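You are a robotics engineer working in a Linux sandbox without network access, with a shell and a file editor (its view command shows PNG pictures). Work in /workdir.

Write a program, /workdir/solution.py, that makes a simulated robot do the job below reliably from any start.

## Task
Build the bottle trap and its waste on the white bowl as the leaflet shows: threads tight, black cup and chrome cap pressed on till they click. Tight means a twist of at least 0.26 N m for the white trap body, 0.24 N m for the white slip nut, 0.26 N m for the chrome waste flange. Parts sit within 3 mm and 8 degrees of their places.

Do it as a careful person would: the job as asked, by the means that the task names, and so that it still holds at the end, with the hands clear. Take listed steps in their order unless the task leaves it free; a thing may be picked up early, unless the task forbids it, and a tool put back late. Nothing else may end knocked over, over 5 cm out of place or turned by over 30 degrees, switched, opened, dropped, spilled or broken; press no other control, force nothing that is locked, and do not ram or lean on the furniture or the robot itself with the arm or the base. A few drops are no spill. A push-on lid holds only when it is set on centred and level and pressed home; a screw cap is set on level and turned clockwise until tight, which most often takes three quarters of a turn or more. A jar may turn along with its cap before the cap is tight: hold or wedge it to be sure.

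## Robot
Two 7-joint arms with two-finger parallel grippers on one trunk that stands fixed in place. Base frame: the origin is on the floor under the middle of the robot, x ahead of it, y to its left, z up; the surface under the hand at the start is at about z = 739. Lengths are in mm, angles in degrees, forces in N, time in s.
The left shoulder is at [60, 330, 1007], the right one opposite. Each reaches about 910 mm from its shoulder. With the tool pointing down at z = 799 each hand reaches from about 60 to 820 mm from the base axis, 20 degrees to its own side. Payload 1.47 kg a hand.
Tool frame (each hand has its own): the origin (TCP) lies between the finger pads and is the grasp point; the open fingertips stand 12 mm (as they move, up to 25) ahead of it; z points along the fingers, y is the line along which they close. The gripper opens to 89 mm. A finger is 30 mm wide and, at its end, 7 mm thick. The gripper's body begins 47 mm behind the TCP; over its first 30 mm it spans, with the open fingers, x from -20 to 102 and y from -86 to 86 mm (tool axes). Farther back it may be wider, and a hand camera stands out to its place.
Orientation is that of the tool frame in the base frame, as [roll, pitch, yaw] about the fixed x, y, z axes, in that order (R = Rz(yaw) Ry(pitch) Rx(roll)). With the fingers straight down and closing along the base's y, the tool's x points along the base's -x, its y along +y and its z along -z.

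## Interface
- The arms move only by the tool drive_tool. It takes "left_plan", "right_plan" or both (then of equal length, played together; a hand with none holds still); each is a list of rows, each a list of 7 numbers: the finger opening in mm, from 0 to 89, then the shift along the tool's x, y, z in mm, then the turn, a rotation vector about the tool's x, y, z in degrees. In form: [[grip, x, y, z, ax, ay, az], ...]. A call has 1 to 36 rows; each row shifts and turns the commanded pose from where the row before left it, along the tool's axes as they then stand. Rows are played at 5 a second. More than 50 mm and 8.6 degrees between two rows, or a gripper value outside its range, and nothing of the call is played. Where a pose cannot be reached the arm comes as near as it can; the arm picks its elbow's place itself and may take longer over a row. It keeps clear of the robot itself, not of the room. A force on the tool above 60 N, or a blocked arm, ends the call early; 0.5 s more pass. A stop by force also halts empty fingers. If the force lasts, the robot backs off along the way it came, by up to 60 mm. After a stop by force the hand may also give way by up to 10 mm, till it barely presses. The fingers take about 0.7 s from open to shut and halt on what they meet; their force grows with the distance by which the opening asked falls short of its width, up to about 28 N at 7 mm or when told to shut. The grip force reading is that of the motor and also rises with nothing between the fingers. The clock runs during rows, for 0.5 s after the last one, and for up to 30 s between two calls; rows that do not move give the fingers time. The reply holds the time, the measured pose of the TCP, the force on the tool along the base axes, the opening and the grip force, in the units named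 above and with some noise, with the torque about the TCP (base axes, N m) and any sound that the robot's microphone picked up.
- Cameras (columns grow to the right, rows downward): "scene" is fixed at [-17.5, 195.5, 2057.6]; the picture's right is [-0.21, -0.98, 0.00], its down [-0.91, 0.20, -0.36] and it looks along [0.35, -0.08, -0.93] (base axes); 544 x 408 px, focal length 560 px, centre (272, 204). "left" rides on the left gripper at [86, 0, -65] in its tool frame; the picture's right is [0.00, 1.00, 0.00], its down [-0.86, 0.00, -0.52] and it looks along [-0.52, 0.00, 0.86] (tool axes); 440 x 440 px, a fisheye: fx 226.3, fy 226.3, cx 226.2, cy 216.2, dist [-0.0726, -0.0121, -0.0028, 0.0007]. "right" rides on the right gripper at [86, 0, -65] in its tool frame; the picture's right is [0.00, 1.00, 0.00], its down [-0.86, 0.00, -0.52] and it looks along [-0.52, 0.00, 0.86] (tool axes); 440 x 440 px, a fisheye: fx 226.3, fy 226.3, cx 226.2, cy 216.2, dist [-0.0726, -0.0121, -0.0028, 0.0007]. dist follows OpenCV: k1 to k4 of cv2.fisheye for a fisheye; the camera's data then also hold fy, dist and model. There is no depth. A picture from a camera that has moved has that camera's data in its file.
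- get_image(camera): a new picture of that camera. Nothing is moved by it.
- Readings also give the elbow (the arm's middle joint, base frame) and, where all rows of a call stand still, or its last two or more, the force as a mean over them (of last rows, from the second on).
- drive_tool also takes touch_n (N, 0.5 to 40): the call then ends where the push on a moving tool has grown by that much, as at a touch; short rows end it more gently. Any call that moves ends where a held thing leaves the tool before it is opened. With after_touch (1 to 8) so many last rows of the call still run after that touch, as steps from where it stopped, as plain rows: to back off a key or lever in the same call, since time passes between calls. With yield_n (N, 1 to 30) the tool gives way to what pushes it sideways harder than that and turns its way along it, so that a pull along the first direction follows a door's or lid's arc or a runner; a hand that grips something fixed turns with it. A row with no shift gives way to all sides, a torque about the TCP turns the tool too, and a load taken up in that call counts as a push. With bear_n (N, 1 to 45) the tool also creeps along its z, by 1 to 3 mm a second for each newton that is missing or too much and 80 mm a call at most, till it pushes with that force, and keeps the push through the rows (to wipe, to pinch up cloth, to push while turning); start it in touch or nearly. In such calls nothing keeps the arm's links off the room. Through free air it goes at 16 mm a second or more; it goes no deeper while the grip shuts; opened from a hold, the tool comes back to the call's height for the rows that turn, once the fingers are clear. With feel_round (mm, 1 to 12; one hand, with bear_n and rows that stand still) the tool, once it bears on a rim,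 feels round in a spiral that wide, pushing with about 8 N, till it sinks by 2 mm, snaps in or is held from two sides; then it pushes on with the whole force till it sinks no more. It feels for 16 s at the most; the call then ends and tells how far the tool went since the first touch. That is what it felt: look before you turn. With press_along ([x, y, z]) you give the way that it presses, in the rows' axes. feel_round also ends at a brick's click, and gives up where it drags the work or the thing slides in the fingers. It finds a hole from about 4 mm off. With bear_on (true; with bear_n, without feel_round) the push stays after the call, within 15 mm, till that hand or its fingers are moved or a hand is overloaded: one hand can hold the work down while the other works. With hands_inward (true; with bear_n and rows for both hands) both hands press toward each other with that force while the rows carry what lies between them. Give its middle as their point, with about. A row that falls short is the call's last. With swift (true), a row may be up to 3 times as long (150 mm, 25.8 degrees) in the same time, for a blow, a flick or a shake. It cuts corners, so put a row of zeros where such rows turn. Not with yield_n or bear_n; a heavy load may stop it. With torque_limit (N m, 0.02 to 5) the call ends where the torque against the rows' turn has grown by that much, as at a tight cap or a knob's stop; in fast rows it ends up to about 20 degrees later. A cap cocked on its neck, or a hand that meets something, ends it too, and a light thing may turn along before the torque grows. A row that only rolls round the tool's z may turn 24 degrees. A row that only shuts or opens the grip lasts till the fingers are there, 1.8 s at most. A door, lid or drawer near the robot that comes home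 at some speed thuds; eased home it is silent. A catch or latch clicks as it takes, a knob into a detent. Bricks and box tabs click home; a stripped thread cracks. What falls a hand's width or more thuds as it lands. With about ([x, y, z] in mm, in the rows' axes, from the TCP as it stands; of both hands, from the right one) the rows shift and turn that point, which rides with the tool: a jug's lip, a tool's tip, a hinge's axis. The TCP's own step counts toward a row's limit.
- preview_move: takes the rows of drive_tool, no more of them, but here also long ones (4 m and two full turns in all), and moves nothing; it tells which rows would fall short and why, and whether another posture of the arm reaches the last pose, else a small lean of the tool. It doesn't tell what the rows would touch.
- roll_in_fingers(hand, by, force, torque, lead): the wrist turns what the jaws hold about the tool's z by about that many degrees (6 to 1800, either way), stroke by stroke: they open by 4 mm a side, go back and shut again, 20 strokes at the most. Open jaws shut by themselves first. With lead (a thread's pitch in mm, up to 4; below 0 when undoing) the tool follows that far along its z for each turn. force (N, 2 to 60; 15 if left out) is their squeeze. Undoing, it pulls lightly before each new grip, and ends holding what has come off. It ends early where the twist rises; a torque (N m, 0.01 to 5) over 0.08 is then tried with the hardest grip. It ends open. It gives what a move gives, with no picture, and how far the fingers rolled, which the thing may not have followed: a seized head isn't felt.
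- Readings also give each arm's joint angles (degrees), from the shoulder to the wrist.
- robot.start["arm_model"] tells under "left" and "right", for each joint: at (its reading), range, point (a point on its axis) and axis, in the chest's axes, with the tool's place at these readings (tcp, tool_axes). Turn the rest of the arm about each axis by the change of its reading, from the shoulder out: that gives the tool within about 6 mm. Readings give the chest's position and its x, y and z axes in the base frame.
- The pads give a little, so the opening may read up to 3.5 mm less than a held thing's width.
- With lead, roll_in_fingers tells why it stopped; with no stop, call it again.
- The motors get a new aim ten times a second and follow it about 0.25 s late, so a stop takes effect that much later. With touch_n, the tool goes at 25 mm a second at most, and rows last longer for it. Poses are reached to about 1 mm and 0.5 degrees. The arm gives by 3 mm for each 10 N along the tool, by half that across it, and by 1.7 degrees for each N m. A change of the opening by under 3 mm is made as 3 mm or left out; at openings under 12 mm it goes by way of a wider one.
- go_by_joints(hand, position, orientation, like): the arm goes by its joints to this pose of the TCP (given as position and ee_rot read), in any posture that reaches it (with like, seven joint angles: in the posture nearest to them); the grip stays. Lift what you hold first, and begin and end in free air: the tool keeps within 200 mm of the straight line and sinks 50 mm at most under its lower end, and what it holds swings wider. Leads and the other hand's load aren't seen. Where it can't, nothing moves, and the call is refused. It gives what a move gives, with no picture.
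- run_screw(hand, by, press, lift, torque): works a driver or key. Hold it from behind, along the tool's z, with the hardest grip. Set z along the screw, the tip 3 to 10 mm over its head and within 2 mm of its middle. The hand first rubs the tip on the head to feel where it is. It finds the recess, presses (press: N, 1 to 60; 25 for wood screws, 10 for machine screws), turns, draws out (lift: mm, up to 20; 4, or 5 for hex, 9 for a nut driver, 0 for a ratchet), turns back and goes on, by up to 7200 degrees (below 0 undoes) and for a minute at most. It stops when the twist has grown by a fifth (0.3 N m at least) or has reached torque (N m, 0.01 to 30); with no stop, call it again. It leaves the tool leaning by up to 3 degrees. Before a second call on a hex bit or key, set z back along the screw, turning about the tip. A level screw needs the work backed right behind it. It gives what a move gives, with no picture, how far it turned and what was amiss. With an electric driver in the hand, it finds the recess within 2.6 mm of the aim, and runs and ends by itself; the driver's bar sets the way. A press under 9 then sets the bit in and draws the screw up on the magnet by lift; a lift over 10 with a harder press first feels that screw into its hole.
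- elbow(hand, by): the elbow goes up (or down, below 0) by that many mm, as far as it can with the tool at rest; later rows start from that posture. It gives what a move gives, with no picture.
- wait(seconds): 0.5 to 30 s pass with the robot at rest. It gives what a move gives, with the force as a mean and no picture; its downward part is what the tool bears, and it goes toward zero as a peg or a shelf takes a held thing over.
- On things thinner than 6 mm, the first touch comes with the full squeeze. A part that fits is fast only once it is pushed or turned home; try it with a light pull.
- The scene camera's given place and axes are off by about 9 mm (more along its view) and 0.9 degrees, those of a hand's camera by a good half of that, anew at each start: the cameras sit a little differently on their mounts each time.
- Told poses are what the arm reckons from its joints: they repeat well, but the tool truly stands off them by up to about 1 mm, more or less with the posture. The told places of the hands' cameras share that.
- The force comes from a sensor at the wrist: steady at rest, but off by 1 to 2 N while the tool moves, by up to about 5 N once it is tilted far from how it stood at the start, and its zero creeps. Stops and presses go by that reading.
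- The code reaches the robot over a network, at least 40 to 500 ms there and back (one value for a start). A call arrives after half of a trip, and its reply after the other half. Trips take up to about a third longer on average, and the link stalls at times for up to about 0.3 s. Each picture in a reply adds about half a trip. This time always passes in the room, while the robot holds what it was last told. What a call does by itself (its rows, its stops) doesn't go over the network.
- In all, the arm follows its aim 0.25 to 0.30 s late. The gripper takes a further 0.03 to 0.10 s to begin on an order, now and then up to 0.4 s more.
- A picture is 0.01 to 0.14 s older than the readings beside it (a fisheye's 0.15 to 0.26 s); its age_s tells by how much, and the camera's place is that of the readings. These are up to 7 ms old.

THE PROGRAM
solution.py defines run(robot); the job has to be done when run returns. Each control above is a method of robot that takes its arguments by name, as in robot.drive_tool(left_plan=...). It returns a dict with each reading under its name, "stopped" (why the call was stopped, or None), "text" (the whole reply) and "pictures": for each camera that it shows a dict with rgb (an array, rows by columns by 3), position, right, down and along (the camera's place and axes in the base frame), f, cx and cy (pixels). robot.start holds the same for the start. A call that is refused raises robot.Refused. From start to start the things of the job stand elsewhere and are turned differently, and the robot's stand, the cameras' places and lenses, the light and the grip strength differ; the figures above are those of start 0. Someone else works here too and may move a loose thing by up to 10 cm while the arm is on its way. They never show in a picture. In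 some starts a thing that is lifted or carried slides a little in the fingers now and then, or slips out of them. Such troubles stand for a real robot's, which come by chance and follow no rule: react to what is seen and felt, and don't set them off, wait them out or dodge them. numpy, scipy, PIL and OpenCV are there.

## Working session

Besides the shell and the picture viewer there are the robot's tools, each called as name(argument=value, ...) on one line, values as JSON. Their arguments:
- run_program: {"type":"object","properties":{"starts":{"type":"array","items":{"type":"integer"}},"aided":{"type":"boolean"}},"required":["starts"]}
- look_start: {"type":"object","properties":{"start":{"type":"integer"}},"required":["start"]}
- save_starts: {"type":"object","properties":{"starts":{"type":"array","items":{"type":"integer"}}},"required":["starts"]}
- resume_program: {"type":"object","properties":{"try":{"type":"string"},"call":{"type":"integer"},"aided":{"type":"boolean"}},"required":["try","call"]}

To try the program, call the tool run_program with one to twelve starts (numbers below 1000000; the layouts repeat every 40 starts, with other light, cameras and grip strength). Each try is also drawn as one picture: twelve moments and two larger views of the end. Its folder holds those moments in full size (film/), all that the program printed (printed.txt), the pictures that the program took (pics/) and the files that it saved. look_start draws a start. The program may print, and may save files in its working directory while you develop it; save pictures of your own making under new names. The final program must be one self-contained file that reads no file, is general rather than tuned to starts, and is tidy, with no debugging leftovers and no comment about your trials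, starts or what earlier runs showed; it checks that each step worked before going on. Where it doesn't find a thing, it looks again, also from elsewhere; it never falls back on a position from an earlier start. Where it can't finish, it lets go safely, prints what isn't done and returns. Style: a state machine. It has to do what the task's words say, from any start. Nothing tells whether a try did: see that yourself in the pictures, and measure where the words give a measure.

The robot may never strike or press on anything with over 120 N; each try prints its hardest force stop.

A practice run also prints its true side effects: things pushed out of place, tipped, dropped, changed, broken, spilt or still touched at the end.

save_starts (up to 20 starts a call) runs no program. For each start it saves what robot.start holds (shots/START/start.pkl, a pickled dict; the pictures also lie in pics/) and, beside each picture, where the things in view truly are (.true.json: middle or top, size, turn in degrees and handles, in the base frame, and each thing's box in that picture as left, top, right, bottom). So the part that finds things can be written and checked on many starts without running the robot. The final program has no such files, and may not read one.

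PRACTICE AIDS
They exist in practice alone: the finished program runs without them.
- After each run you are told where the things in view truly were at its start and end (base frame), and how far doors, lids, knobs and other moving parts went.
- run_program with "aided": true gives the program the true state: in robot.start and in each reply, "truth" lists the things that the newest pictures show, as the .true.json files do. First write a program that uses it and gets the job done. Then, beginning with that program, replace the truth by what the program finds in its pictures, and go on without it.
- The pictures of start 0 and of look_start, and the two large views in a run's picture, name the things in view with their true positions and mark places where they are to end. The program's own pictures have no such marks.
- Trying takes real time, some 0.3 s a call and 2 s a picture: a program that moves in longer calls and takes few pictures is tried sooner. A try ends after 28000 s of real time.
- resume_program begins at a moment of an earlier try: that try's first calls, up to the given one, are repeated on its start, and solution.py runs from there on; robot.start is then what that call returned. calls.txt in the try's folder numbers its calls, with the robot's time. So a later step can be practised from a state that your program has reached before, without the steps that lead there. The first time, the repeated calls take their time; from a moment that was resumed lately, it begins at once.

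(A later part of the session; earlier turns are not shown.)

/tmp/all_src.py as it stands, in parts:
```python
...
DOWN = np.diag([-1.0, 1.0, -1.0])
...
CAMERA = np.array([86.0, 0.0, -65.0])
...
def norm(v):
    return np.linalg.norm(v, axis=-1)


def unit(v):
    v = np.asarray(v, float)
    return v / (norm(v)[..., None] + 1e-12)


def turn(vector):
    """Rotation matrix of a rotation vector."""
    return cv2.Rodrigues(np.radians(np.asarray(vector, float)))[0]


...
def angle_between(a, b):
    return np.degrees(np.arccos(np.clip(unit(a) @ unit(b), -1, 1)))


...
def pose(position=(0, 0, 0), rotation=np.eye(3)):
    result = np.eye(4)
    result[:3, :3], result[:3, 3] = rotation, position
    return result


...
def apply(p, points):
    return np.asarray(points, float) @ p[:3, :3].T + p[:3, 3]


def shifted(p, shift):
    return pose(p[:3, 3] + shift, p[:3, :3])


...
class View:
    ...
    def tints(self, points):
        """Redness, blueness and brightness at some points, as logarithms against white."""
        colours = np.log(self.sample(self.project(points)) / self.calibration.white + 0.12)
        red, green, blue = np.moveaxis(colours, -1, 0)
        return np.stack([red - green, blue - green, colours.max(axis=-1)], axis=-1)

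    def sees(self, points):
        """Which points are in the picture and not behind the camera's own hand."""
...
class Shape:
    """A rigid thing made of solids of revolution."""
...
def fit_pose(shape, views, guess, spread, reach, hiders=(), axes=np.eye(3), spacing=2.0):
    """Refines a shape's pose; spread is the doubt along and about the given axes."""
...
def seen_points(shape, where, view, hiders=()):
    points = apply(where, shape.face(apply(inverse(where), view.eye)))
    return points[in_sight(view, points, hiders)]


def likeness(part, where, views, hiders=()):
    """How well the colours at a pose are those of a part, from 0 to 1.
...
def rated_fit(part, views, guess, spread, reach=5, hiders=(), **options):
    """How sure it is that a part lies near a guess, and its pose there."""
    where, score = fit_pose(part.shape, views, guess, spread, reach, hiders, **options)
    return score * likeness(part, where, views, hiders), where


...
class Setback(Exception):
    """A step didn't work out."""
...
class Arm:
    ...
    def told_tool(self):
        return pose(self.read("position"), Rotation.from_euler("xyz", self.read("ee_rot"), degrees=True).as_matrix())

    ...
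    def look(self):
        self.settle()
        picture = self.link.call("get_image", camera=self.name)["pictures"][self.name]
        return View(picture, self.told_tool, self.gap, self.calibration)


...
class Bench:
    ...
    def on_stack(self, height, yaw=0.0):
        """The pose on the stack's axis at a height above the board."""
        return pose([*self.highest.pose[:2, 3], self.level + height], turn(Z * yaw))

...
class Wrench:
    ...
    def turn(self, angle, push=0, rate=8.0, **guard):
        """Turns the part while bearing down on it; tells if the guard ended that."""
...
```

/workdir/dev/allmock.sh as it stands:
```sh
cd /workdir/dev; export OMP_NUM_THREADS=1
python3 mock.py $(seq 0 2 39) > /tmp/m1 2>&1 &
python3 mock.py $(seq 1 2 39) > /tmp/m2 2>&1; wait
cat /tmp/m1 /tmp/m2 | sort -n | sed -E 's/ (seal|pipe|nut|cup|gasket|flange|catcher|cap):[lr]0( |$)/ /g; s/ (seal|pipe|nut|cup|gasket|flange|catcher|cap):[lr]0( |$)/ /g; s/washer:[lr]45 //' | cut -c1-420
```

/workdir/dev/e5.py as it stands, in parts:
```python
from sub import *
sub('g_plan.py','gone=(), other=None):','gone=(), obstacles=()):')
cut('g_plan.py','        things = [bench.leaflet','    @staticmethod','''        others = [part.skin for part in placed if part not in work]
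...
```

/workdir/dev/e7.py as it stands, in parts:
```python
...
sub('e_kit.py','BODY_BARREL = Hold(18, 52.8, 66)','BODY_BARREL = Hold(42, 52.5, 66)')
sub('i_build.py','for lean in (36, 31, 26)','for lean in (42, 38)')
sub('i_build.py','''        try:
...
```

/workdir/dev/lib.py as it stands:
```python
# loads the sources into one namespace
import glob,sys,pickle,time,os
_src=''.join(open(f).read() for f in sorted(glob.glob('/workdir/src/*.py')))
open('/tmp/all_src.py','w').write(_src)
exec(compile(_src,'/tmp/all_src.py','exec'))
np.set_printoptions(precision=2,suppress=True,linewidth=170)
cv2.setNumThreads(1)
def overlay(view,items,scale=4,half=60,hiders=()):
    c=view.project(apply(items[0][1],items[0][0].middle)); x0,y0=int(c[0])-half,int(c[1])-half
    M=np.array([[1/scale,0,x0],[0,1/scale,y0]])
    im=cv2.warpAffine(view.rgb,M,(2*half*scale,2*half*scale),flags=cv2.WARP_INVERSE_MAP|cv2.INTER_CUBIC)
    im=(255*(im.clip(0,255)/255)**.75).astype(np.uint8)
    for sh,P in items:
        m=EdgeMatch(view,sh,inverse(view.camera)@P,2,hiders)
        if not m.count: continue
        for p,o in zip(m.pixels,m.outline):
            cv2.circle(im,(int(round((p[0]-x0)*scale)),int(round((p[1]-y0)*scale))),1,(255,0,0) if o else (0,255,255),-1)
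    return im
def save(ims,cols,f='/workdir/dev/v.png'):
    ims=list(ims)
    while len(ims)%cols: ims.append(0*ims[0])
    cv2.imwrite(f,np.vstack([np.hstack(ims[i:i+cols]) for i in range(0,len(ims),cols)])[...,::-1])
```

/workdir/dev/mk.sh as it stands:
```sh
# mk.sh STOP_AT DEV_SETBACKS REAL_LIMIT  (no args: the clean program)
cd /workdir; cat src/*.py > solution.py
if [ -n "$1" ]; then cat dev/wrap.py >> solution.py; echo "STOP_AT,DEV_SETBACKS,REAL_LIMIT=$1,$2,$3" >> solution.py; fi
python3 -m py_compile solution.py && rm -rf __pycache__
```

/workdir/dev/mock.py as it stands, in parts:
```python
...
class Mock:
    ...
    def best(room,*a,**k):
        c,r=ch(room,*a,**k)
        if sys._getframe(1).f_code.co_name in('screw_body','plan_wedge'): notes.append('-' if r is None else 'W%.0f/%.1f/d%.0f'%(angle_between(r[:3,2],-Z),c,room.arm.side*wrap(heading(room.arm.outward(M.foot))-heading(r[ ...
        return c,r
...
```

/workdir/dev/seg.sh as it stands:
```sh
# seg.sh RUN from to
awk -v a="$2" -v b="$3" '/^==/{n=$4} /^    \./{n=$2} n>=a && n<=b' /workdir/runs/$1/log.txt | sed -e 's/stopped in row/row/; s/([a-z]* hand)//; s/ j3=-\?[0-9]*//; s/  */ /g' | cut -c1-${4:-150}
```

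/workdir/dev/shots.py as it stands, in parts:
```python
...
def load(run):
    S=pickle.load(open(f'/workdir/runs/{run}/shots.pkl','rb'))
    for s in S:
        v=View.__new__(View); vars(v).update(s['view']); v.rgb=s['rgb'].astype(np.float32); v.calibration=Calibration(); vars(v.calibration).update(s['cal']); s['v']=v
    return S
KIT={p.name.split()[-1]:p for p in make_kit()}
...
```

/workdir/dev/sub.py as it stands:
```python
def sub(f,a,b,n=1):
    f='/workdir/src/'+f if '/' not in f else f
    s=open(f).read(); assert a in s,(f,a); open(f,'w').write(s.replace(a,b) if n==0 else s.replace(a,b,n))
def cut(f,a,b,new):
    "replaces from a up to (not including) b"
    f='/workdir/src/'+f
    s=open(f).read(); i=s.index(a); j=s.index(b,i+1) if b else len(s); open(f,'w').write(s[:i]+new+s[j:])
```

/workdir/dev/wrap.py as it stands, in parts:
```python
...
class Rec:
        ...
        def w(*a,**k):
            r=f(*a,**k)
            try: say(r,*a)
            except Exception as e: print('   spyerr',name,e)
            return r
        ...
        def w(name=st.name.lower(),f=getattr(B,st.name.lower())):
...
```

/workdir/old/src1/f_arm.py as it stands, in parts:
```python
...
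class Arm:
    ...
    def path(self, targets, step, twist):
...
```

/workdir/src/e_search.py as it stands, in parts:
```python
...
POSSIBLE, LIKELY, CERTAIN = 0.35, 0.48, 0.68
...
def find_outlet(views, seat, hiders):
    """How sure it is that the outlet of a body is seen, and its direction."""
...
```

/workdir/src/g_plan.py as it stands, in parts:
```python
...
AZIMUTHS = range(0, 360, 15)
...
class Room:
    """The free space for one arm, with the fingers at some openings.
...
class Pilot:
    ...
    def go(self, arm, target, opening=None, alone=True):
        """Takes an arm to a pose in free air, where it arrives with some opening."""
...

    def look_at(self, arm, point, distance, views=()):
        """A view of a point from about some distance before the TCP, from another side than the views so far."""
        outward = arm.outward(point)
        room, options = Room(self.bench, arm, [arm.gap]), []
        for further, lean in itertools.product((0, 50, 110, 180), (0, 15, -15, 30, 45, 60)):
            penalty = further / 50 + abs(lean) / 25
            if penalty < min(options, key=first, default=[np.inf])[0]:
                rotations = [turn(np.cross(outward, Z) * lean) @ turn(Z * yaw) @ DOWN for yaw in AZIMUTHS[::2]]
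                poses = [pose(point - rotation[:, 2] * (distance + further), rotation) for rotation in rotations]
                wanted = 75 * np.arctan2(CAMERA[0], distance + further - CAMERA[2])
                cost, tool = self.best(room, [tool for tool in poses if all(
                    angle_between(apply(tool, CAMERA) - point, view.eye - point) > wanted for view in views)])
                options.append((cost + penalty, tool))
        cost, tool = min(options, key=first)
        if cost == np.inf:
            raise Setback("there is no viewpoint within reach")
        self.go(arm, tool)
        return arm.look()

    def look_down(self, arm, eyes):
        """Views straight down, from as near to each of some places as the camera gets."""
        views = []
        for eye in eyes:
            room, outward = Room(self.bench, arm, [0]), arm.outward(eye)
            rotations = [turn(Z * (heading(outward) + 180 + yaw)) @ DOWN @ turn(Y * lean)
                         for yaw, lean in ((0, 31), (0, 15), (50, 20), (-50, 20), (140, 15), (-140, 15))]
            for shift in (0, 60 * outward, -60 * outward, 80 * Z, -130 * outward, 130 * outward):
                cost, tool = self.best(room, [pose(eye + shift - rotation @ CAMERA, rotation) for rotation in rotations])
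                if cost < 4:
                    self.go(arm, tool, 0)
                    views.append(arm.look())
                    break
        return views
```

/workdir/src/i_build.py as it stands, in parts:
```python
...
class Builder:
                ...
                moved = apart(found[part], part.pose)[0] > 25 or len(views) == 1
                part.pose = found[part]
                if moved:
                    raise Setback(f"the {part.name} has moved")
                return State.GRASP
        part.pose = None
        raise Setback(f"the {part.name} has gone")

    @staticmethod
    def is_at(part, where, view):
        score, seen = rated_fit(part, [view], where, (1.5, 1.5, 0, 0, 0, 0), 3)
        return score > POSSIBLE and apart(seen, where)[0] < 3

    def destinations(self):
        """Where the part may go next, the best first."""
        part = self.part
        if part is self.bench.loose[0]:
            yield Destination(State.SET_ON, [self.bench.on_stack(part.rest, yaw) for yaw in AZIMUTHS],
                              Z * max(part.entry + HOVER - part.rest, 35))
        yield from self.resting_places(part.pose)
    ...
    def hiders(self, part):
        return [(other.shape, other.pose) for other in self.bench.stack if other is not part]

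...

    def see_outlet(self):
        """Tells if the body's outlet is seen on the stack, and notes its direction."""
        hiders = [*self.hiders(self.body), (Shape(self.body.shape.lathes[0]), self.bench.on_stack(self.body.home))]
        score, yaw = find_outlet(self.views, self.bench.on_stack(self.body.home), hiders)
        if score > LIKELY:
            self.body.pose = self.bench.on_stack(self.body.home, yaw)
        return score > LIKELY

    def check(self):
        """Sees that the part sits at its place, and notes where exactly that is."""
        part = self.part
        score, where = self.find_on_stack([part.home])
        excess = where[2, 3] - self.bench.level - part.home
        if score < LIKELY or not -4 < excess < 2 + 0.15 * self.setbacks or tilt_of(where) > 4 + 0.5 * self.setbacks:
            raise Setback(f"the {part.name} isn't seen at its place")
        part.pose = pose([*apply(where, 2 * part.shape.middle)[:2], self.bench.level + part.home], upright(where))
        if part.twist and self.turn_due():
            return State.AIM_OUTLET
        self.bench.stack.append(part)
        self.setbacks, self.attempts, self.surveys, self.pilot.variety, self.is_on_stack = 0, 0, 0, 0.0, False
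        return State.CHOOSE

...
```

```bash
cd /workdir/dev; cat > t31.py <<'EOF'
import pickle,glob,sys,numpy as np
for f in sorted(glob.glob('/workdir/runs/'+sys.argv[1]+'/shots.pkl')):
    S=pickle.load(open(f,'rb')); out=[]; last=None
    for s in S:
        b=s['T'].get('trap parts board'); w=s['T'].get('white trap bowl')
        if b and w:
            k=(tuple(b['centre'][:2]),b['yaw'],tuple(w['centre'][:2]))
            if last is None or k[:2]!=last[:2] or np.abs(np.subtract(k[2],last[2])).max()>1.5: out.append('%d:%s'%(s['n'],str(k).replace('.0','').replace(' ',''))); last=k
    print(f.split('/')[-2],*out[:8])
EOF
python3 t31.py '038*'
```

```text
038_start1000 6:((494,103),-86,(539,106))
038_start1001 6:((491,87),-89,(536,88)) 258:((490,88),-89,(535,89))
038_start1002 6:((557,-4),-86,(602,0)) 257:((557,-1),-86,(602,2)) 313:((555,-1),-86,(601,2)) 664:((547,-37),-87,(595,-29))
038_start1003 6:((626,60),-83,(670,65)) 176:((626,60),-83,(668,65)) 181:((626,60),-83,(496,135)) 184:((626,60),-83,(643,147)) 187:((626,60),-83,(654,298)) 190:((626,60),-83,(507,282)) 193:((626,60),-83,(482,412)) 196:((626,60),-83,(609,396))
038_start1004 6:((487,-13),-89,(532,-13)) 249:((487,-14),-89,(533,-13)) 455:((487,-14),-89,(531,-13))
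038_start1005 6:((454,106),-84,(499,111)) 540:((454,106),-84,(497,107))
038_start1006 6:((595,32),-96,(640,27)) 271:((597,36),-96,(642,30)) 668:((597,36),-96,(642,32))
038_start1008 6:((451,105),-88,(496,106))
038_start1009 6:((406,-87),-91,(451,-87))
038_start1013 6:((467,-38),-88,(512,-36)) 279:((467,-39),-88,(512,-36)) 458:((467,-38),-88,(512,-36))
038_start1015 6:((499,71),-85,(543,74)) 248:((498,73),-85,(543,76))
038_start1035 6:((640,27),-86,(685,30))
```

```bash
cd /workdir/dev; sed -n 1,143p ../src/e_search.py; cat shots.py t22.py
```

```text
# ---------------------------------------------------------- finding things

POSSIBLE, LIKELY, CERTAIN = 0.35, 0.48, 0.68


class EdgeMap:
    """Where views from above agree on an edge, layer by layer; its direction is kept as a doubled angle."""

    CELL = np.array([2.0, 2.0, 3.0])
    MARGIN, SIZE, FOCAL = 32, 440, 180.0

    def __init__(self, views, low, high):
        self.corner = np.array(low, float)
        first = self.corner - self.MARGIN * self.CELL * [1, 1, 0]
        columns, rows, layers = (np.subtract(high, low) / self.CELL).astype(int) + np.array([2, 2, 0]) * self.MARGIN + 1
        sums = np.zeros((layers, rows, columns, 3), np.float32)
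        for view in views:
            edges, way = self._straight_down(view), first - view.eye
            for layer in range(layers):
                scale = self.FOCAL / max(-way[2] - layer * self.CELL[2], 1)
                matrix = np.column_stack([np.diag(scale * self.CELL[:2]), scale * way[:2] + (self.SIZE - 1) / 2])
                sums[layer] += cv2.warpAffine(edges, matrix, (columns, rows), flags=cv2.WARP_INVERSE_MAP | cv2.INTER_LINEAR)
        self.edges = np.moveaxis(sums[..., :2] / (sums[..., 2:] + 0.03), -1, 1).copy()

    def _straight_down(self, view):
        """A view's weighted edges and the weights, as if it looked straight down; long lines are left out."""
        slopes = (np.arange(self.SIZE) - (self.SIZE - 1) / 2) / self.FOCAL
        rays = np.dstack([*np.meshgrid(slopes, slopes), -np.ones((self.SIZE, self.SIZE))])
        points = view.eye + 200 * rays
        image = np.sqrt(view.sample(view.project(points)) / view.calibration.white + 0.02)
        slope = cv2.Sobel(image, -1, 1, 0) + 1j * cv2.Sobel(image, -1, 0, 1)
        doubled = np.sum(slope ** 2, axis=2)
        doubled /= np.abs(doubled) + 0.1
        lines = cv2.HoughLinesP(np.uint8(np.abs(doubled) > 0.5), 1, 0.01, 90, minLineLength=110, maxLineGap=1)
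        seen = cv2.resize(view.sees(points[2::4, 2::4]).astype(float), None, fx=4, fy=4) > 0.99
        weight = seen / norm(rays) ** 6
        doubled *= cv2.polylines(weight.copy(), [] if lines is None else lines.reshape(-1, 2, 2), False, 0, 4)
        layers = np.dstack([doubled.real, doubled.imag, weight])
        return cv2.GaussianBlur(layers.astype(np.float32), None, 0.7)

    def match(self, points, across):
        """For each cell, how well an outline whose points are given from there fits."""
        layers, _, rows, columns = self.edges.shape
        total = np.zeros((rows - 2 * self.MARGIN, columns - 2 * self.MARGIN), np.float32)
        cells = np.round((points - Z * self.corner[2]) / self.CELL).astype(int) + [self.MARGIN, self.MARGIN, 0]
        cells = np.clip(cells, 0, [2 * self.MARGIN, 2 * self.MARGIN, layers - 1])
        for (column, row, layer), (x, y, _) in zip(cells, across):
            window = self.edges[layer, :, row:row + total.shape[0], column:column + total.shape[1]]
            total += cv2.addWeighted(window[0], x * x - y * y, window[1], 2 * x * y, 0)
        return total / len(points)

    def candidates(self, shape, tilt, floors, count=8):
        """The best fitting poses of a shape that lies at some tilt on one of some floors."""
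        resting = shape.resting(tilt)
        points, across, _ = shape.edges(shape.middle + 400 * resting[2, :3], 5.0)
        points, across = (column[::len(points) // 70 + 1] for column in (points, across))
        sway = shape.extent * abs(np.sin(np.radians(tilt))) if shape.is_round else shape.extent
        yaws = np.linspace(0, 360, int(sway) + 1, endpoint=False)
        poses = [pose(Z * floor, turn(Z * yaw)) @ resting for yaw in yaws for floor in floors]
        scores = np.array([self.match(apply(where, points), across @ where[:3, :3].T) for where in poses])
        best = scores.max(axis=0)
        peaks = np.argwhere(best >= cv2.dilate(best, np.ones((21, 21))))
        peaks = sorted(peaks, key=lambda peak: -best[tuple(peak)])[:count]
        return [(best[row, column], shifted(poses[scores[:, row, column].argmax()],
                                            (self.corner + self.CELL * [column, row, 0]) * [1, 1, 0]))
                for row, column in peaks]


def seen_points(shape, where, view, hiders=()):
    points = apply(where, shape.face(apply(inverse(where), view.eye)))
    return points[in_sight(view, points, hiders)]


def likeness(part, where, views, hiders=()):
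    """How well the colours at a pose are those of a part, from 0 to 1.

    They may be paler or deeper, and close to the hand the part may be in its shade.
    """
    tints = [view.tints(points) for view in views if len(points := seen_points(part.shape, where, view, hiders))]
    if not tints:
        return 0.0
    seen, hue = np.median(np.concatenate(tints), axis=0), np.array(part.tint[:2])
    depth = np.clip(seen[:2] @ hue / (hue @ hue + 1e-6), 0.65, 1.7)
    shade = np.interp(norm(views[0].told_tool[:3, 3] - apply(where, part.shape.middle)), [60, 110], [2.2, 1.0])
    off_hue = norm(seen[:2] - depth * hue) / (0.28 + 0.1 * norm(hue)) / np.sqrt(shade)
    return 1 / (1 + off_hue ** 4 + ((seen[2] - part.tint[2]) / shade) ** 4)


def rated_fit(part, views, guess, spread, reach=5, hiders=(), **options):
    """How sure it is that a part lies near a guess, and its pose there."""
    where, score = fit_pose(part.shape, views, guess, spread, reach, hiders, **options)
    return score * likeness(part, where, views, hiders), where


def refine(part, views, guess, level):
    """Like rated_fit, for a loose part: it lies flat on the board or the table unless the views say otherwise."""
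    views = nearest(views, guess[:3, 3], 4)
    if max(view.sees(apply(guess, part.shape.skin)).mean() for view in views) < 0.7:
        return 0.0, guess
    score, where = rated_fit(part, views, guess, (4, 4, 4, 10, 10, 10), spacing=3.0)
    if score > POSSIBLE and apart(where, guess)[1] > 3:
        score, where = rated_fit(part, views, where, (4, 4, 4, 10, 10, 10), spacing=3.0)
    if tilt_of(where) < 25:
        foot = apply(where, part.shape.middle) - part.shape.middle
        foot[2] = min((level, level - BOARD_THICKNESS), key=lambda floor: abs(floor - foot[2]))
        flat_score, flat = rated_fit(part, views, pose(foot, upright(where)), (2, 2, 0, 0, 0, 5), 3, spacing=3.0)
        if flat_score > 0.9 * score:
            return max(score, flat_score), flat
    return score, where


def sightings(part, edge_map, views, level, taken):
    """Where a part may lie: pairs of how sure that is and the pose."""
    for tilt in part.tilts:
        guesses = [(score * likeness(part, where, nearest(views, where[:3, 3], 2)), where)
                   for score, where in edge_map.candidates(part.shape, tilt, (level, level - BOARD_THICKNESS))
                   if site_of(part, where, taken) is None]
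        for _, guess in sorted(guesses, key=first, reverse=True)[:3 if tilt == part.tilts[0] else 2]:
            score, where = refine(part, views, guess, level)
            yield score * (1.0 if abs(tilt_of(where) - part.tilts[0]) < 30 else 0.9), where


def site_of(part, where, sites):
    """The number of the site at which a part's middle lies, or None."""
    return next(iter(np.flatnonzero(norm((sites - apply(where, part.shape.middle))[:, :2]) < 33)), None)


def find_parts(parts, views, centre, reach, taken):
    """Poses of the parts that are seen round a point at the board's level, off the sites that are taken."""
    edge_map = EdgeMap(views, centre - [*reach, BOARD_THICKNESS], centre + [*reach, TALLEST])
    options = [(score, row, where) for row, part in enumerate(parts)
               for score, where in sightings(part, edge_map, views, centre[2], taken) if score > LIKELY]
    sites, poses = list(taken), {}
    scores = np.zeros((len(parts), len(taken) + len(options)))
    for score, row, where in sorted(options, key=first, reverse=True):
        if site_of(parts[row], where, sites) is None:
            sites.append(apply(where, parts[row].shape.middle))
        cell = row, site_of(parts[row], where, sites)
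        if cell[1] >= len(taken) and cell not in poses:
            scores[cell], poses[cell] = score ** 2, where
    return {parts[cell[0]]: poses[cell] for cell in zip(*linear_sum_assignment(scores, True)) if cell in poses}


from lib import *
def load(run):
    S=pickle.load(open(f'/workdir/runs/{run}/shots.pkl','rb'))
    for s in S:
        v=View.__new__(View); vars(v).update(s['view']); v.rgb=s['rgb'].astype(np.float32); v.calibration=Calibration(); vars(v.calibration).update(s['cal']); s['v']=v
    return S
KIT={p.name.split()[-1]:p for p in make_kit()}
if __name__=='__main__':
    S=load(sys.argv[1])
    if len(sys.argv)==2:
        for i,s in enumerate(S): print(i,s['n'],s['state'],s['part'] and s['part'].split()[-1],s['arm'][0],end='; ')
    else:
        ims=[S[int(i)]['rgb'] for i in sys.argv[2:]]; save(ims,min(3,len(ims)))
# scores of all CHECK views with hiders
from shots import *
import glob,collections
D=collections.defaultdict(list)
for d in sorted(glob.glob('/workdir/runs/'+sys.argv[1])):
    S=load(d.split('/')[-1]); ss=[s for s in S if s['state'] in('check',)]
    for a,b in zip(ss[::2],ss[1::2]):
        K=list(KIT.values()); p=KIT[a['part'].split()[-1]]; P=a['poses']; st=K[:K.index(p)]
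        hid=[(q.shape,P[q.name]) for q in st]; hi=max(st,key=lambda q:q.home+q.shape.height)
        if p.name.endswith('body'): continue
        sc,W=rated_fit(p,[a['v'],b['v']],pose([*P[hi.name][:2,3],a['level']+p.home]),(1.5,1.5,3,2,2,0),5,hid)
        D[p.name].append('%.2f(%.2f)'%(sc,likeness(p,W,[a['v'],b['v']],hid)))
for k,v in D.items(): print(k,*v)
```

```bash
cd /workdir/dev; cat > /tmp/t.py <<'EOF'
from shots import *
S=load('038_start1035'); ims=[]
for s in [s for s in S if s['state']=='set_on' and 'seal' in s['part']]:
    v=s['v']; p=KIT['seal']; W=shifted(v.told_tool,v.calibration.offset)@s['load']
    W2,sc=fit_pose(p.shape,[v],W,(1,.3,.4,.3,1.5,.3),4)
    print(s['n'],sc,likeness(p,W2,[v]),np.median(v.tints(seen_points(p.shape,W2,v)),axis=0))
    ims+= [overlay(v,[(p.shape,W2)],3,80)]
save(ims,2)
EOF
PYTHONPATH=. python3 /tmp/t.py
```

```text
Traceback (most recent call last):
  File "/tmp/t.py", line 1, in <module>
    from shots import *
  File "/workdir/dev/shots.py", line 1, in <module>
    from lib import *
  File "/workdir/dev/lib.py", line 5, in <module>
    exec(compile(_src,'/tmp/all_src.py','exec'))
    ~~~~^^^^^^^^^^^^^^^^^^^^^^^^^^^^^^^^^^^^^^^^
  File "/tmp/all_src.py", line 13, in <module>
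    import cv2
ModuleNotFoundError: No module named 'cv2'
```

View /workdir/dev/v.png

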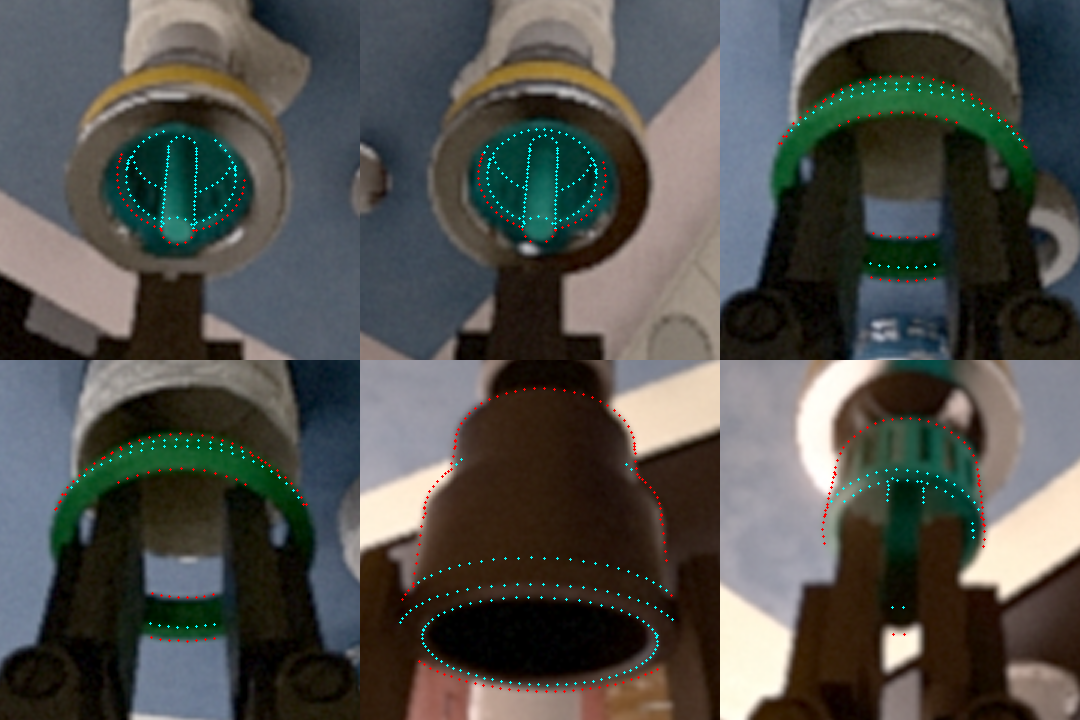

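```bash
cd /workdir/dev; cp /tmp/t.py t32.py; python3 t32.py; diff <(sed -n '/^def likeness/,/^def rated/p' ../runs/038_start1035/solution.py) <(sed -n '/^def likeness/,/^def rated/p' ../src/e_search.py) && echo same
```

```text
135 0.849633773574072 0.4722885205183148 [-0.44 -0.8  -0.97]
164 0.8388784890658729 0.7410188335405793 [-0.53 -0.7  -0.88]
same
```

View /workdir/dev/v.png

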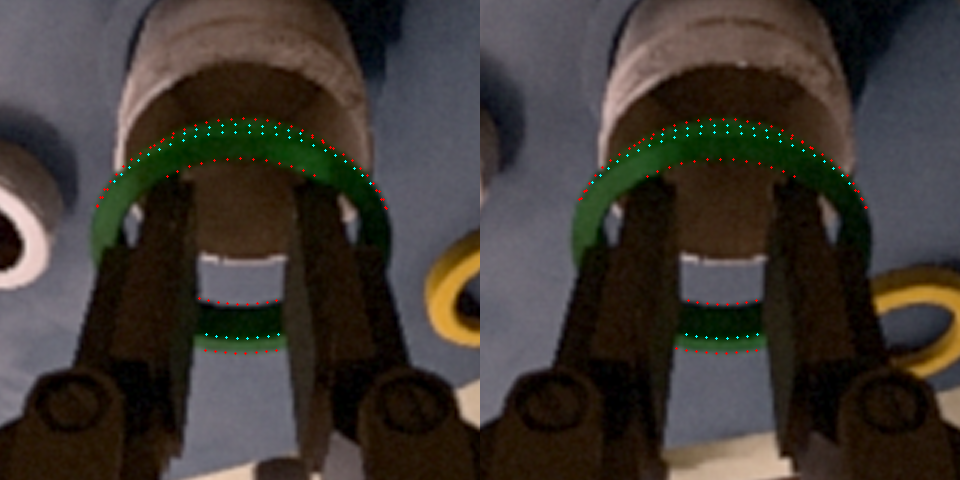

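```bash
cd /workdir/dev; cat > t32.py <<'EOF'
from shots import *
import glob,collections
D=collections.defaultdict(list)
for d in sorted(glob.glob('/workdir/runs/038*')):
    for s in load(d.split('/')[-1]):
        if s['load'] is None or s['state'] not in('set_on','grasp'): continue
        v=s['v']; p=KIT[s['part'].split()[-1]]; W=shifted(v.told_tool,v.calibration.offset)@s['load']
        W2,sc=fit_pose(p.shape,[v],W,(1,.3,.4,.3,1.5,.3),4)
        D[p.name].append((likeness(p,W2,[v]),sc,d[-4:],s['n'],np.median(v.tints(seen_points(p.shape,W2,v)),axis=0)))
for k,v in D.items():
    v.sort(key=first); print(k,KIT[k.split()[-1]].tint,'min edge',np.sort([x[1] for x in v])[:3])
    for x in v[:3]: print('   %.2f %.2f'%x[:2],*x[2:])
EOF
python3 t32.py
```

```text
green bowl seal (-0.62, -0.3, -0.45) min edge [0.69 0.72 0.79]
   0.47 0.85 1035 135 [-0.44 -0.8  -0.97]
   0.65 0.83 1006 145 [-0.62 -0.79 -0.68]
   0.73 0.83 1015 135 [-0.57 -0.73 -0.65]
white trap body (0, 0, 0.3) min edge [0.41 0.52 0.6 ]
   0.88 0.79 1009 198 [ 0.11 -0.21 -0.52]
   0.94 0.71 1015 174 [ 0.01 -0.11 -0.76]
   0.98 0.70 1001 178 [ 0.06 -0.15 -0.16]
grey inlet pipe (0, 0.03, -0.35) min edge [0.58 0.66 0.7 ]
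   0.96 0.86 1035 335 [ 0.13 -0.09 -1.17]
   0.98 0.81 1013 316 [ 0.02 -0.14 -0.41]
   0.99 0.77 1035 340 [ 0.1  -0.06 -0.95]
blue cone washer (-0.48, 0.38, -0.15) min edge [0.11 0.69 0.72]
   0.84 0.92 1035 381 [-0.03  0.06 -0.32]
   0.98 0.11 1004 330 [-0.17  0.14 -0.01]
   0.99 0.91 1035 386 [-0.23  0.34 -0.79]
white slip nut (0, 0, 0.2) min edge [0.26 0.77 0.78]
   0.96 0.26 1000 380 [-0.13  0.14  0.03]
   1.00 0.88 1035 428 [-0.02 -0.   -0.37]
   1.00 0.90 1002 463 [ 0.03 -0.09 -0.16]
black waste cup (0, 0.02, -1.3) min edge [0.62 0.71 0.72]
   0.94 0.88 1002 568 [ 0.18 -0.09 -1.13]
   0.94 0.75 1035 578 [ 0.15 -0.13 -1.6 ]
   0.96 0.83 1013 496 [ 0.11 -0.15 -1.32]
yellow basin gasket (0.2, -1.05, 0.1) min edge [0.71 0.74 0.76]
   0.97 0.85 1035 617 [ 0.16 -0.44 -0.43]
   0.99 0.87 1000 569 [ 0.09 -1.49  0.32]
   0.99 0.87 1013 535 [ 0.16 -0.69 -0.55]
chrome waste flange (0, 0.03, -0.35) min edge [0.7  0.72 0.73]
   0.94 0.79 1035 666 [ 0.13 -0.15 -0.61]
   1.00 0.70 1009 624 [ 0.06 -0.07 -0.22]
   1.00 0.81 1000 618 [ 0.01 -0.09 -0.28]
teal hair catcher (-0.88, 0, -0.5) min edge [0.1  0.66 0.74]
   0.65 0.10 1015 626 [-0.15  0.2   0.18]
   0.91 0.74 1009 699 [-0.3  -0.14 -0.61]
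   0.97 0.83 1001 640 [-0.37  0.1  -0.51]
chrome waste cap (0, 0, 0) min edge [0.64 0.66 0.67]
   0.99 0.82 1035 882 [ 0.06 -0.1  -0.48]
   0.99 0.74 1035 877 [ 0.07 -0.07 -0.58]
   1.00 0.69 1015 726 [-0.06  0.06  0.17]
```

```bash
cd /workdir/dev; cat > t33.py <<'EOF'
from shots import *
import glob,collections
p=KIT['seal']; L=[]
for d in sorted(glob.glob('/workdir/runs/038*')+glob.glob('/workdir/runs/03[0-2]*')):
    if not os.path.exists(d+'/shots.pkl'): continue
    for s in load(d.split('/')[-1]):
        t=s['T'].get(p.name)
        if not t or 'seal' not in s['part'] or s['state']=='calibrate' or t['tilt']>3: continue
        v=s['v']; W=pose([*t['centre'][:2],t['foot_top_z'][0]])
        if v.sees(apply(W,p.shape.skin)).mean()<(.7 if s['state']=='survey' else .2) or norm(v.eye-W[:3,3])>330: continue
        W,sc=fit_pose(p.shape,[v],W,(1,1,.4,.3,.3,.3),3); r=[]
        for tint in((-.62,-.3,-.45),(-.6,-.38,-.45),(-.6,-.45,-.45)):
            p.tint=tint; r.append(likeness(p,W,[v]))
        L.append((s['state'],r))
for st in sorted({l[0] for l in L}):
    A=np.array([l[1] for l in L if l[0]==st]); print(st,len(A),*[np.percentile(A[:,i],[0,5,25]) for i in range(3)])
EOF
python3 t33.py;  sh seg.sh 038_start1035 505 522 170 | grep -v "^ \. " | head -30
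```

```text
check 70 [0.85 0.89 0.96] [0.94 0.96 0.99] [0.97 0.98 1.  ]
grasp 64 [0.85 0.96 1.  ] [0.63 0.91 0.99] [0.48 0.82 0.96]
inspect 2 [0.88 0.89 0.9 ] [0.97 0.97 0.97] [0.99 0.99 0.99]
locate 70 [0.75 0.81 0.99] [0.52 0.71 0.97] [0.38 0.58 0.93]
set_on 40 [0.54 0.81 0.9 ] [0.74 0.93 0.98] [0.86 0.94 0.99]
survey 136 [0.72 0.8  0.98] [0.45 0.54 0.93] [0.32 0.4  0.85]
 outlet 0.82 yaw 271 true [685.0, 16.0, 831.0] z44 yaw-90 t0 bowl yaw114 t0 body yaw-90
 fit find_on_stack nut 0.83 moved [ 0.6 -0.5 -0.4] true [685.0, 30.0, 873.0] z118 yaw3 t0 err [-0. 0.2 0. ] t0.3 yaw-89 bowl yaw114 t0 body yaw-90
== choose nut 508 927s real 1666
== locate cup 508 927s real 1666
 refine cup 0.64 true [714.0, -48.0, 768.0] z-0 yaw21 t0 err [0.1 0.5 0.1] t0.0 yaw0
 found cup true [714.0, -48.0, 768.0] z-0 yaw21 t0 err [0.1 0.5 0.1] t0.0 yaw0
 fit is_at cup 0.23 moved [-0.1 0.1 -0. ] true [714.0, -48.0, 768.0] z-0 yaw21 t0 err [-0.1 0.6 0.1] t0.0 yaw0
 MISSING cup true [714.0, -48.0, 768.0] z-0 yaw21 t0
LOCATE: the black waste cup has gone
== recover cup 516 943s real 1687
== choose cup 516 943s real 1687
== survey cup 516 943s real 1687
```

```bash
cd /workdir/dev; cat > /tmp/ed.py <<'EOF'
from sub import *
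cut('e_search.py','    They may be paler or deeper','def rated_fit','''    They may be paler or deeper, and close to the hand the part may be in its brownish shade.
    """
    tints = [view.tints(points) for view in views if len(points := seen_points(part.shape, where, view, hiders))]
    if not tints:
        return 0.0
    shade = np.interp(norm(views[0].told_tool[:3, 3] - apply(where, part.shape.middle)), [60, 110], [2.2, 1.0])
    seen = np.median(np.concatenate(tints), axis=0) + (shade - 1) * np.array([-0.04, 0.08, 0])
    hue = np.array(part.tint[:2])
    depth = np.clip(seen[:2] @ hue / (hue @ hue + 1e-6), 0.65, 1.7)
    off_hue = norm(seen[:2] - depth * hue) / (0.28 + 0.1 * norm(hue)) / np.sqrt(shade)
    return 1 / (1 + off_hue ** 4 + ((seen[2] - part.tint[2]) / shade) ** 4)


''')
cut('i_build.py','    def see_outlet(self)','    def check(self)','''    def see_outlet(self):
        """Tells if the body's outlet is seen on the stack, and notes its direction."""
        barrel, seat = Shape(self.body.shape.lathes[0]), self.bench.on_stack(self.body.home)
        if self.part is self.body:  # wedging the bowl can shift the board
            seen, score = fit_pose(barrel, self.views, seat, (3, 3, 2, 0, 0, 0), 9, self.hiders(self.body))
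            if score > LIKELY:
                seat[:2, 3] = seen[:2, 3]
                for built in self.bench.stack:
                    built.pose[:2, 3] = seen[:2, 3]
        score, yaw = find_outlet(self.views, seat, [*self.hiders(self.body), (barrel, seat)])
        if score > LIKELY:
            self.body.pose = self.bench.on_stack(self.body.home, yaw)
        return score > LIKELY

''')
EOF
cp /tmp/ed.py ed.py; python3 ed.py
cat > t34.py <<'EOF'
from shots import *
import glob
p=KIT['body']; barrel=Shape(p.shape.lathes[0]); rng=np.random.default_rng(0)
for d in sorted(glob.glob('/workdir/runs/038*')):
    S=load(d.split('/')[-1]); ss=[s for s in S if s['state'] in('check',) and 'body' in s['part']]
    out=[]
    for a,b in zip(ss[::2],ss[1::2]):
        P=a['poses']; hid=[(KIT[k].shape,P[KIT[k].name]) for k in('bowl','seal')]; t=np.array(b['T']['white trap bowl']['centre'])
        for off in([0,0],[4,4],[-6,2]):
            W,sc=fit_pose(barrel,[a['v'],b['v']],pose([*(P[KIT['seal'].name][:2,3]+off),a['level']+p.home]),(3,3,2,0,0,0),9,hid)
            out.append('%.2f/%.1f'%(sc,norm(W[:2,3]-t[:2])))
    print(d[-4:],*out)
S=load('038_start1035'); p=KIT['cup']
save([overlay(s['v'],[(p.shape,s['poses'][p.name])],2,110) for s in S if s['state']=='locate' and 'cup' in s['part']],2)
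EOF
python3 t34.py
```

```text
1000 0.76/0.2 0.76/0.1 0.77/0.2 0.71/0.9 0.71/0.8 0.71/1.0
1001 0.79/0.4 0.79/0.3 0.79/0.3 0.71/0.6 0.71/0.6 0.71/0.5
1002 0.78/0.8 0.78/0.8 0.78/0.8 0.79/0.3 0.79/0.4 0.79/0.3 0.77/0.7 0.77/0.7 0.77/0.7 0.78/0.9 0.78/1.0 0.78/0.9
1003
1004 0.76/0.9 0.76/0.8 0.76/0.9 0.69/0.6 0.69/0.6 0.69/0.6
1005 0.78/0.6 0.78/0.5 0.78/0.6 0.73/0.4 0.73/0.4 0.73/0.5
1006 0.68/0.7 0.68/0.7 0.68/0.8 0.77/1.1 0.77/1.0 0.77/1.1
1008 0.76/0.6 0.76/0.6 0.76/0.7 0.71/0.8 0.71/0.8 0.71/0.9
1009 0.75/0.8 0.75/0.7 0.75/0.8 0.64/0.6 0.63/0.5 0.63/0.6
1013 0.77/0.6 0.77/0.6 0.77/0.6 0.70/0.9 0.70/1.0 0.70/0.9
1015 0.78/0.0 0.78/0.1 0.78/0.1 0.74/0.5 0.74/0.5 0.74/0.5
1035 0.70/0.6 0.70/0.6 0.70/0.6 0.76/0.9 0.76/0.9 0.76/0.8
```

View /workdir/dev/v.png

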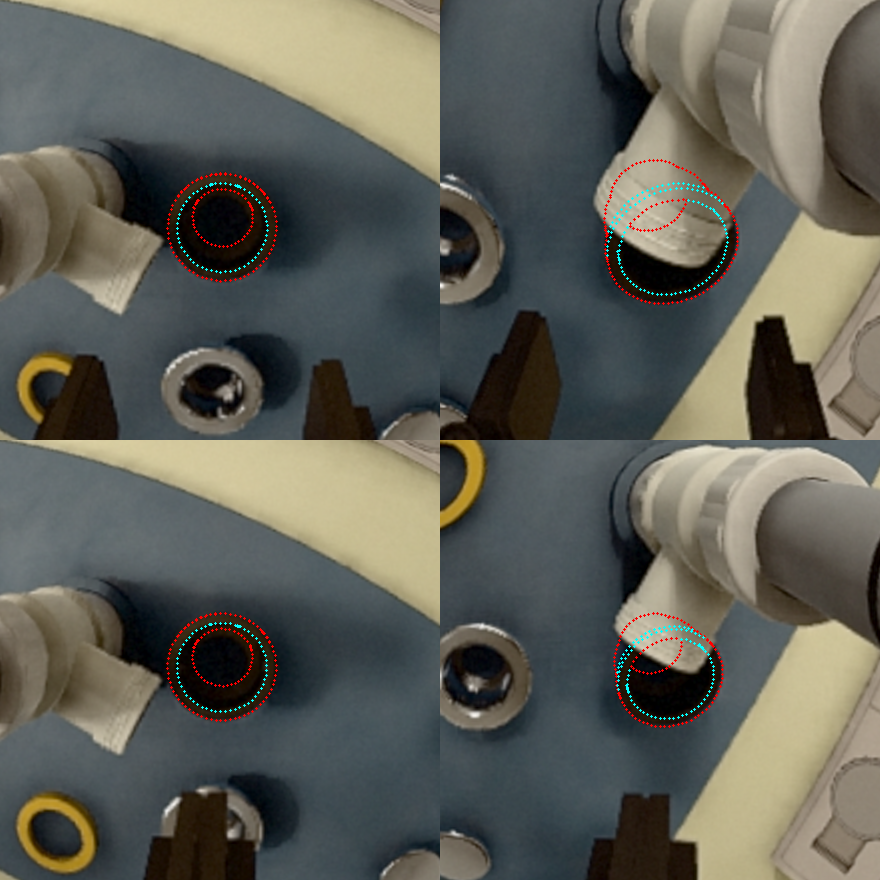

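```bash
cd /workdir/dev; cat > ed.py <<'EOF'
from sub import *
cut('g_plan.py','    def look_at(self','    def look_down','''    def look_at(self, arm, point, distance, views=()):
        """A view of a point from about some distance before the TCP, from another side than the views so far."""
        outward = arm.outward(point)
        room, options = Room(self.bench, arm, [arm.gap]), []
        stack = cKDTree(np.vstack([part.skin for part in self.bench.stack]))

        def is_useful(tool, parallax):
            sight = apply(tool, CAMERA) - point
            leeway = stack.query(point + np.linspace(50 * unit(sight), sight, 20))[0].min()
            return leeway > 16 - 5 * self.variety and all(angle_between(sight, view.eye - point) > parallax
                                                          for view in views)

        for further, lean in itertools.product((0, 50, 110, 180), (0, 15, -15, 30, 45, 60)):
            penalty = further / 50 + abs(lean) / 25
            if penalty < min(options, key=first, default=[np.inf])[0]:
                rotations = [turn(np.cross(outward, Z) * lean) @ turn(Z * yaw) @ DOWN for yaw in AZIMUTHS[::2]]
                poses = [pose(point - rotation[:, 2] * (distance + further), rotation) for rotation in rotations]
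                wanted = 75 * np.arctan2(CAMERA[0], distance + further - CAMERA[2])
                cost, tool = self.best(room, [tool for tool in poses if is_useful(tool, wanted)])
                options.append((cost + penalty, tool))
        cost, tool = min(options, key=first)
        if cost == np.inf:
            raise Setback("there is no viewpoint within reach")
        self.go(arm, tool)
        return arm.look()

''')
sub('i_build.py','''    @staticmethod
    def is_at(part, where, view):
        score, seen = rated_fit(part, [view], where, (1.5, 1.5, 0, 0, 0, 0), 3)
''','''    def is_at(self, part, where, view):
        score, seen = rated_fit(part, [view], where, (1.5, 1.5, 0, 0, 0, 0), 3, self.hiders(part))
''')
EOF
python3 ed.py; export OMP_NUM_THREADS=1; (python3 mock.py 3 > /tmp/a1 2>&1 &  python3 mock.py 35 > /tmp/a2 2>&1; wait); cat /tmp/a1 /tmp/a2 | cut -c1-400; sh mk.sh 12 8 6500; nohup sh allmock.sh > /tmp/allmock.txt 2>&1 &
```

```text
3 OK cpu 57 t 1049 calls 690 pics 102 Pbowl/r10 seal:l0 body:l100 W38/2.4/d32 pipe:l20 washer:l45 nut:l10 cup:r-44 gasket:r45 flange:l20 catcher:l30 cap:l20 Pcap/l15
35 OK cpu 59 t 1147 calls 746 pics 102 Pbowl/r10 seal:l0 body:l-44 - W38/6.5/d-24 pipe:l20 Ppipe/l2 washer:l45 Pwasher/l15 nut:l10 cup:r30 Pcup/l2 gasket:l45 flange:l20 catcher:l30 cap:r30 Pcap/r25
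```

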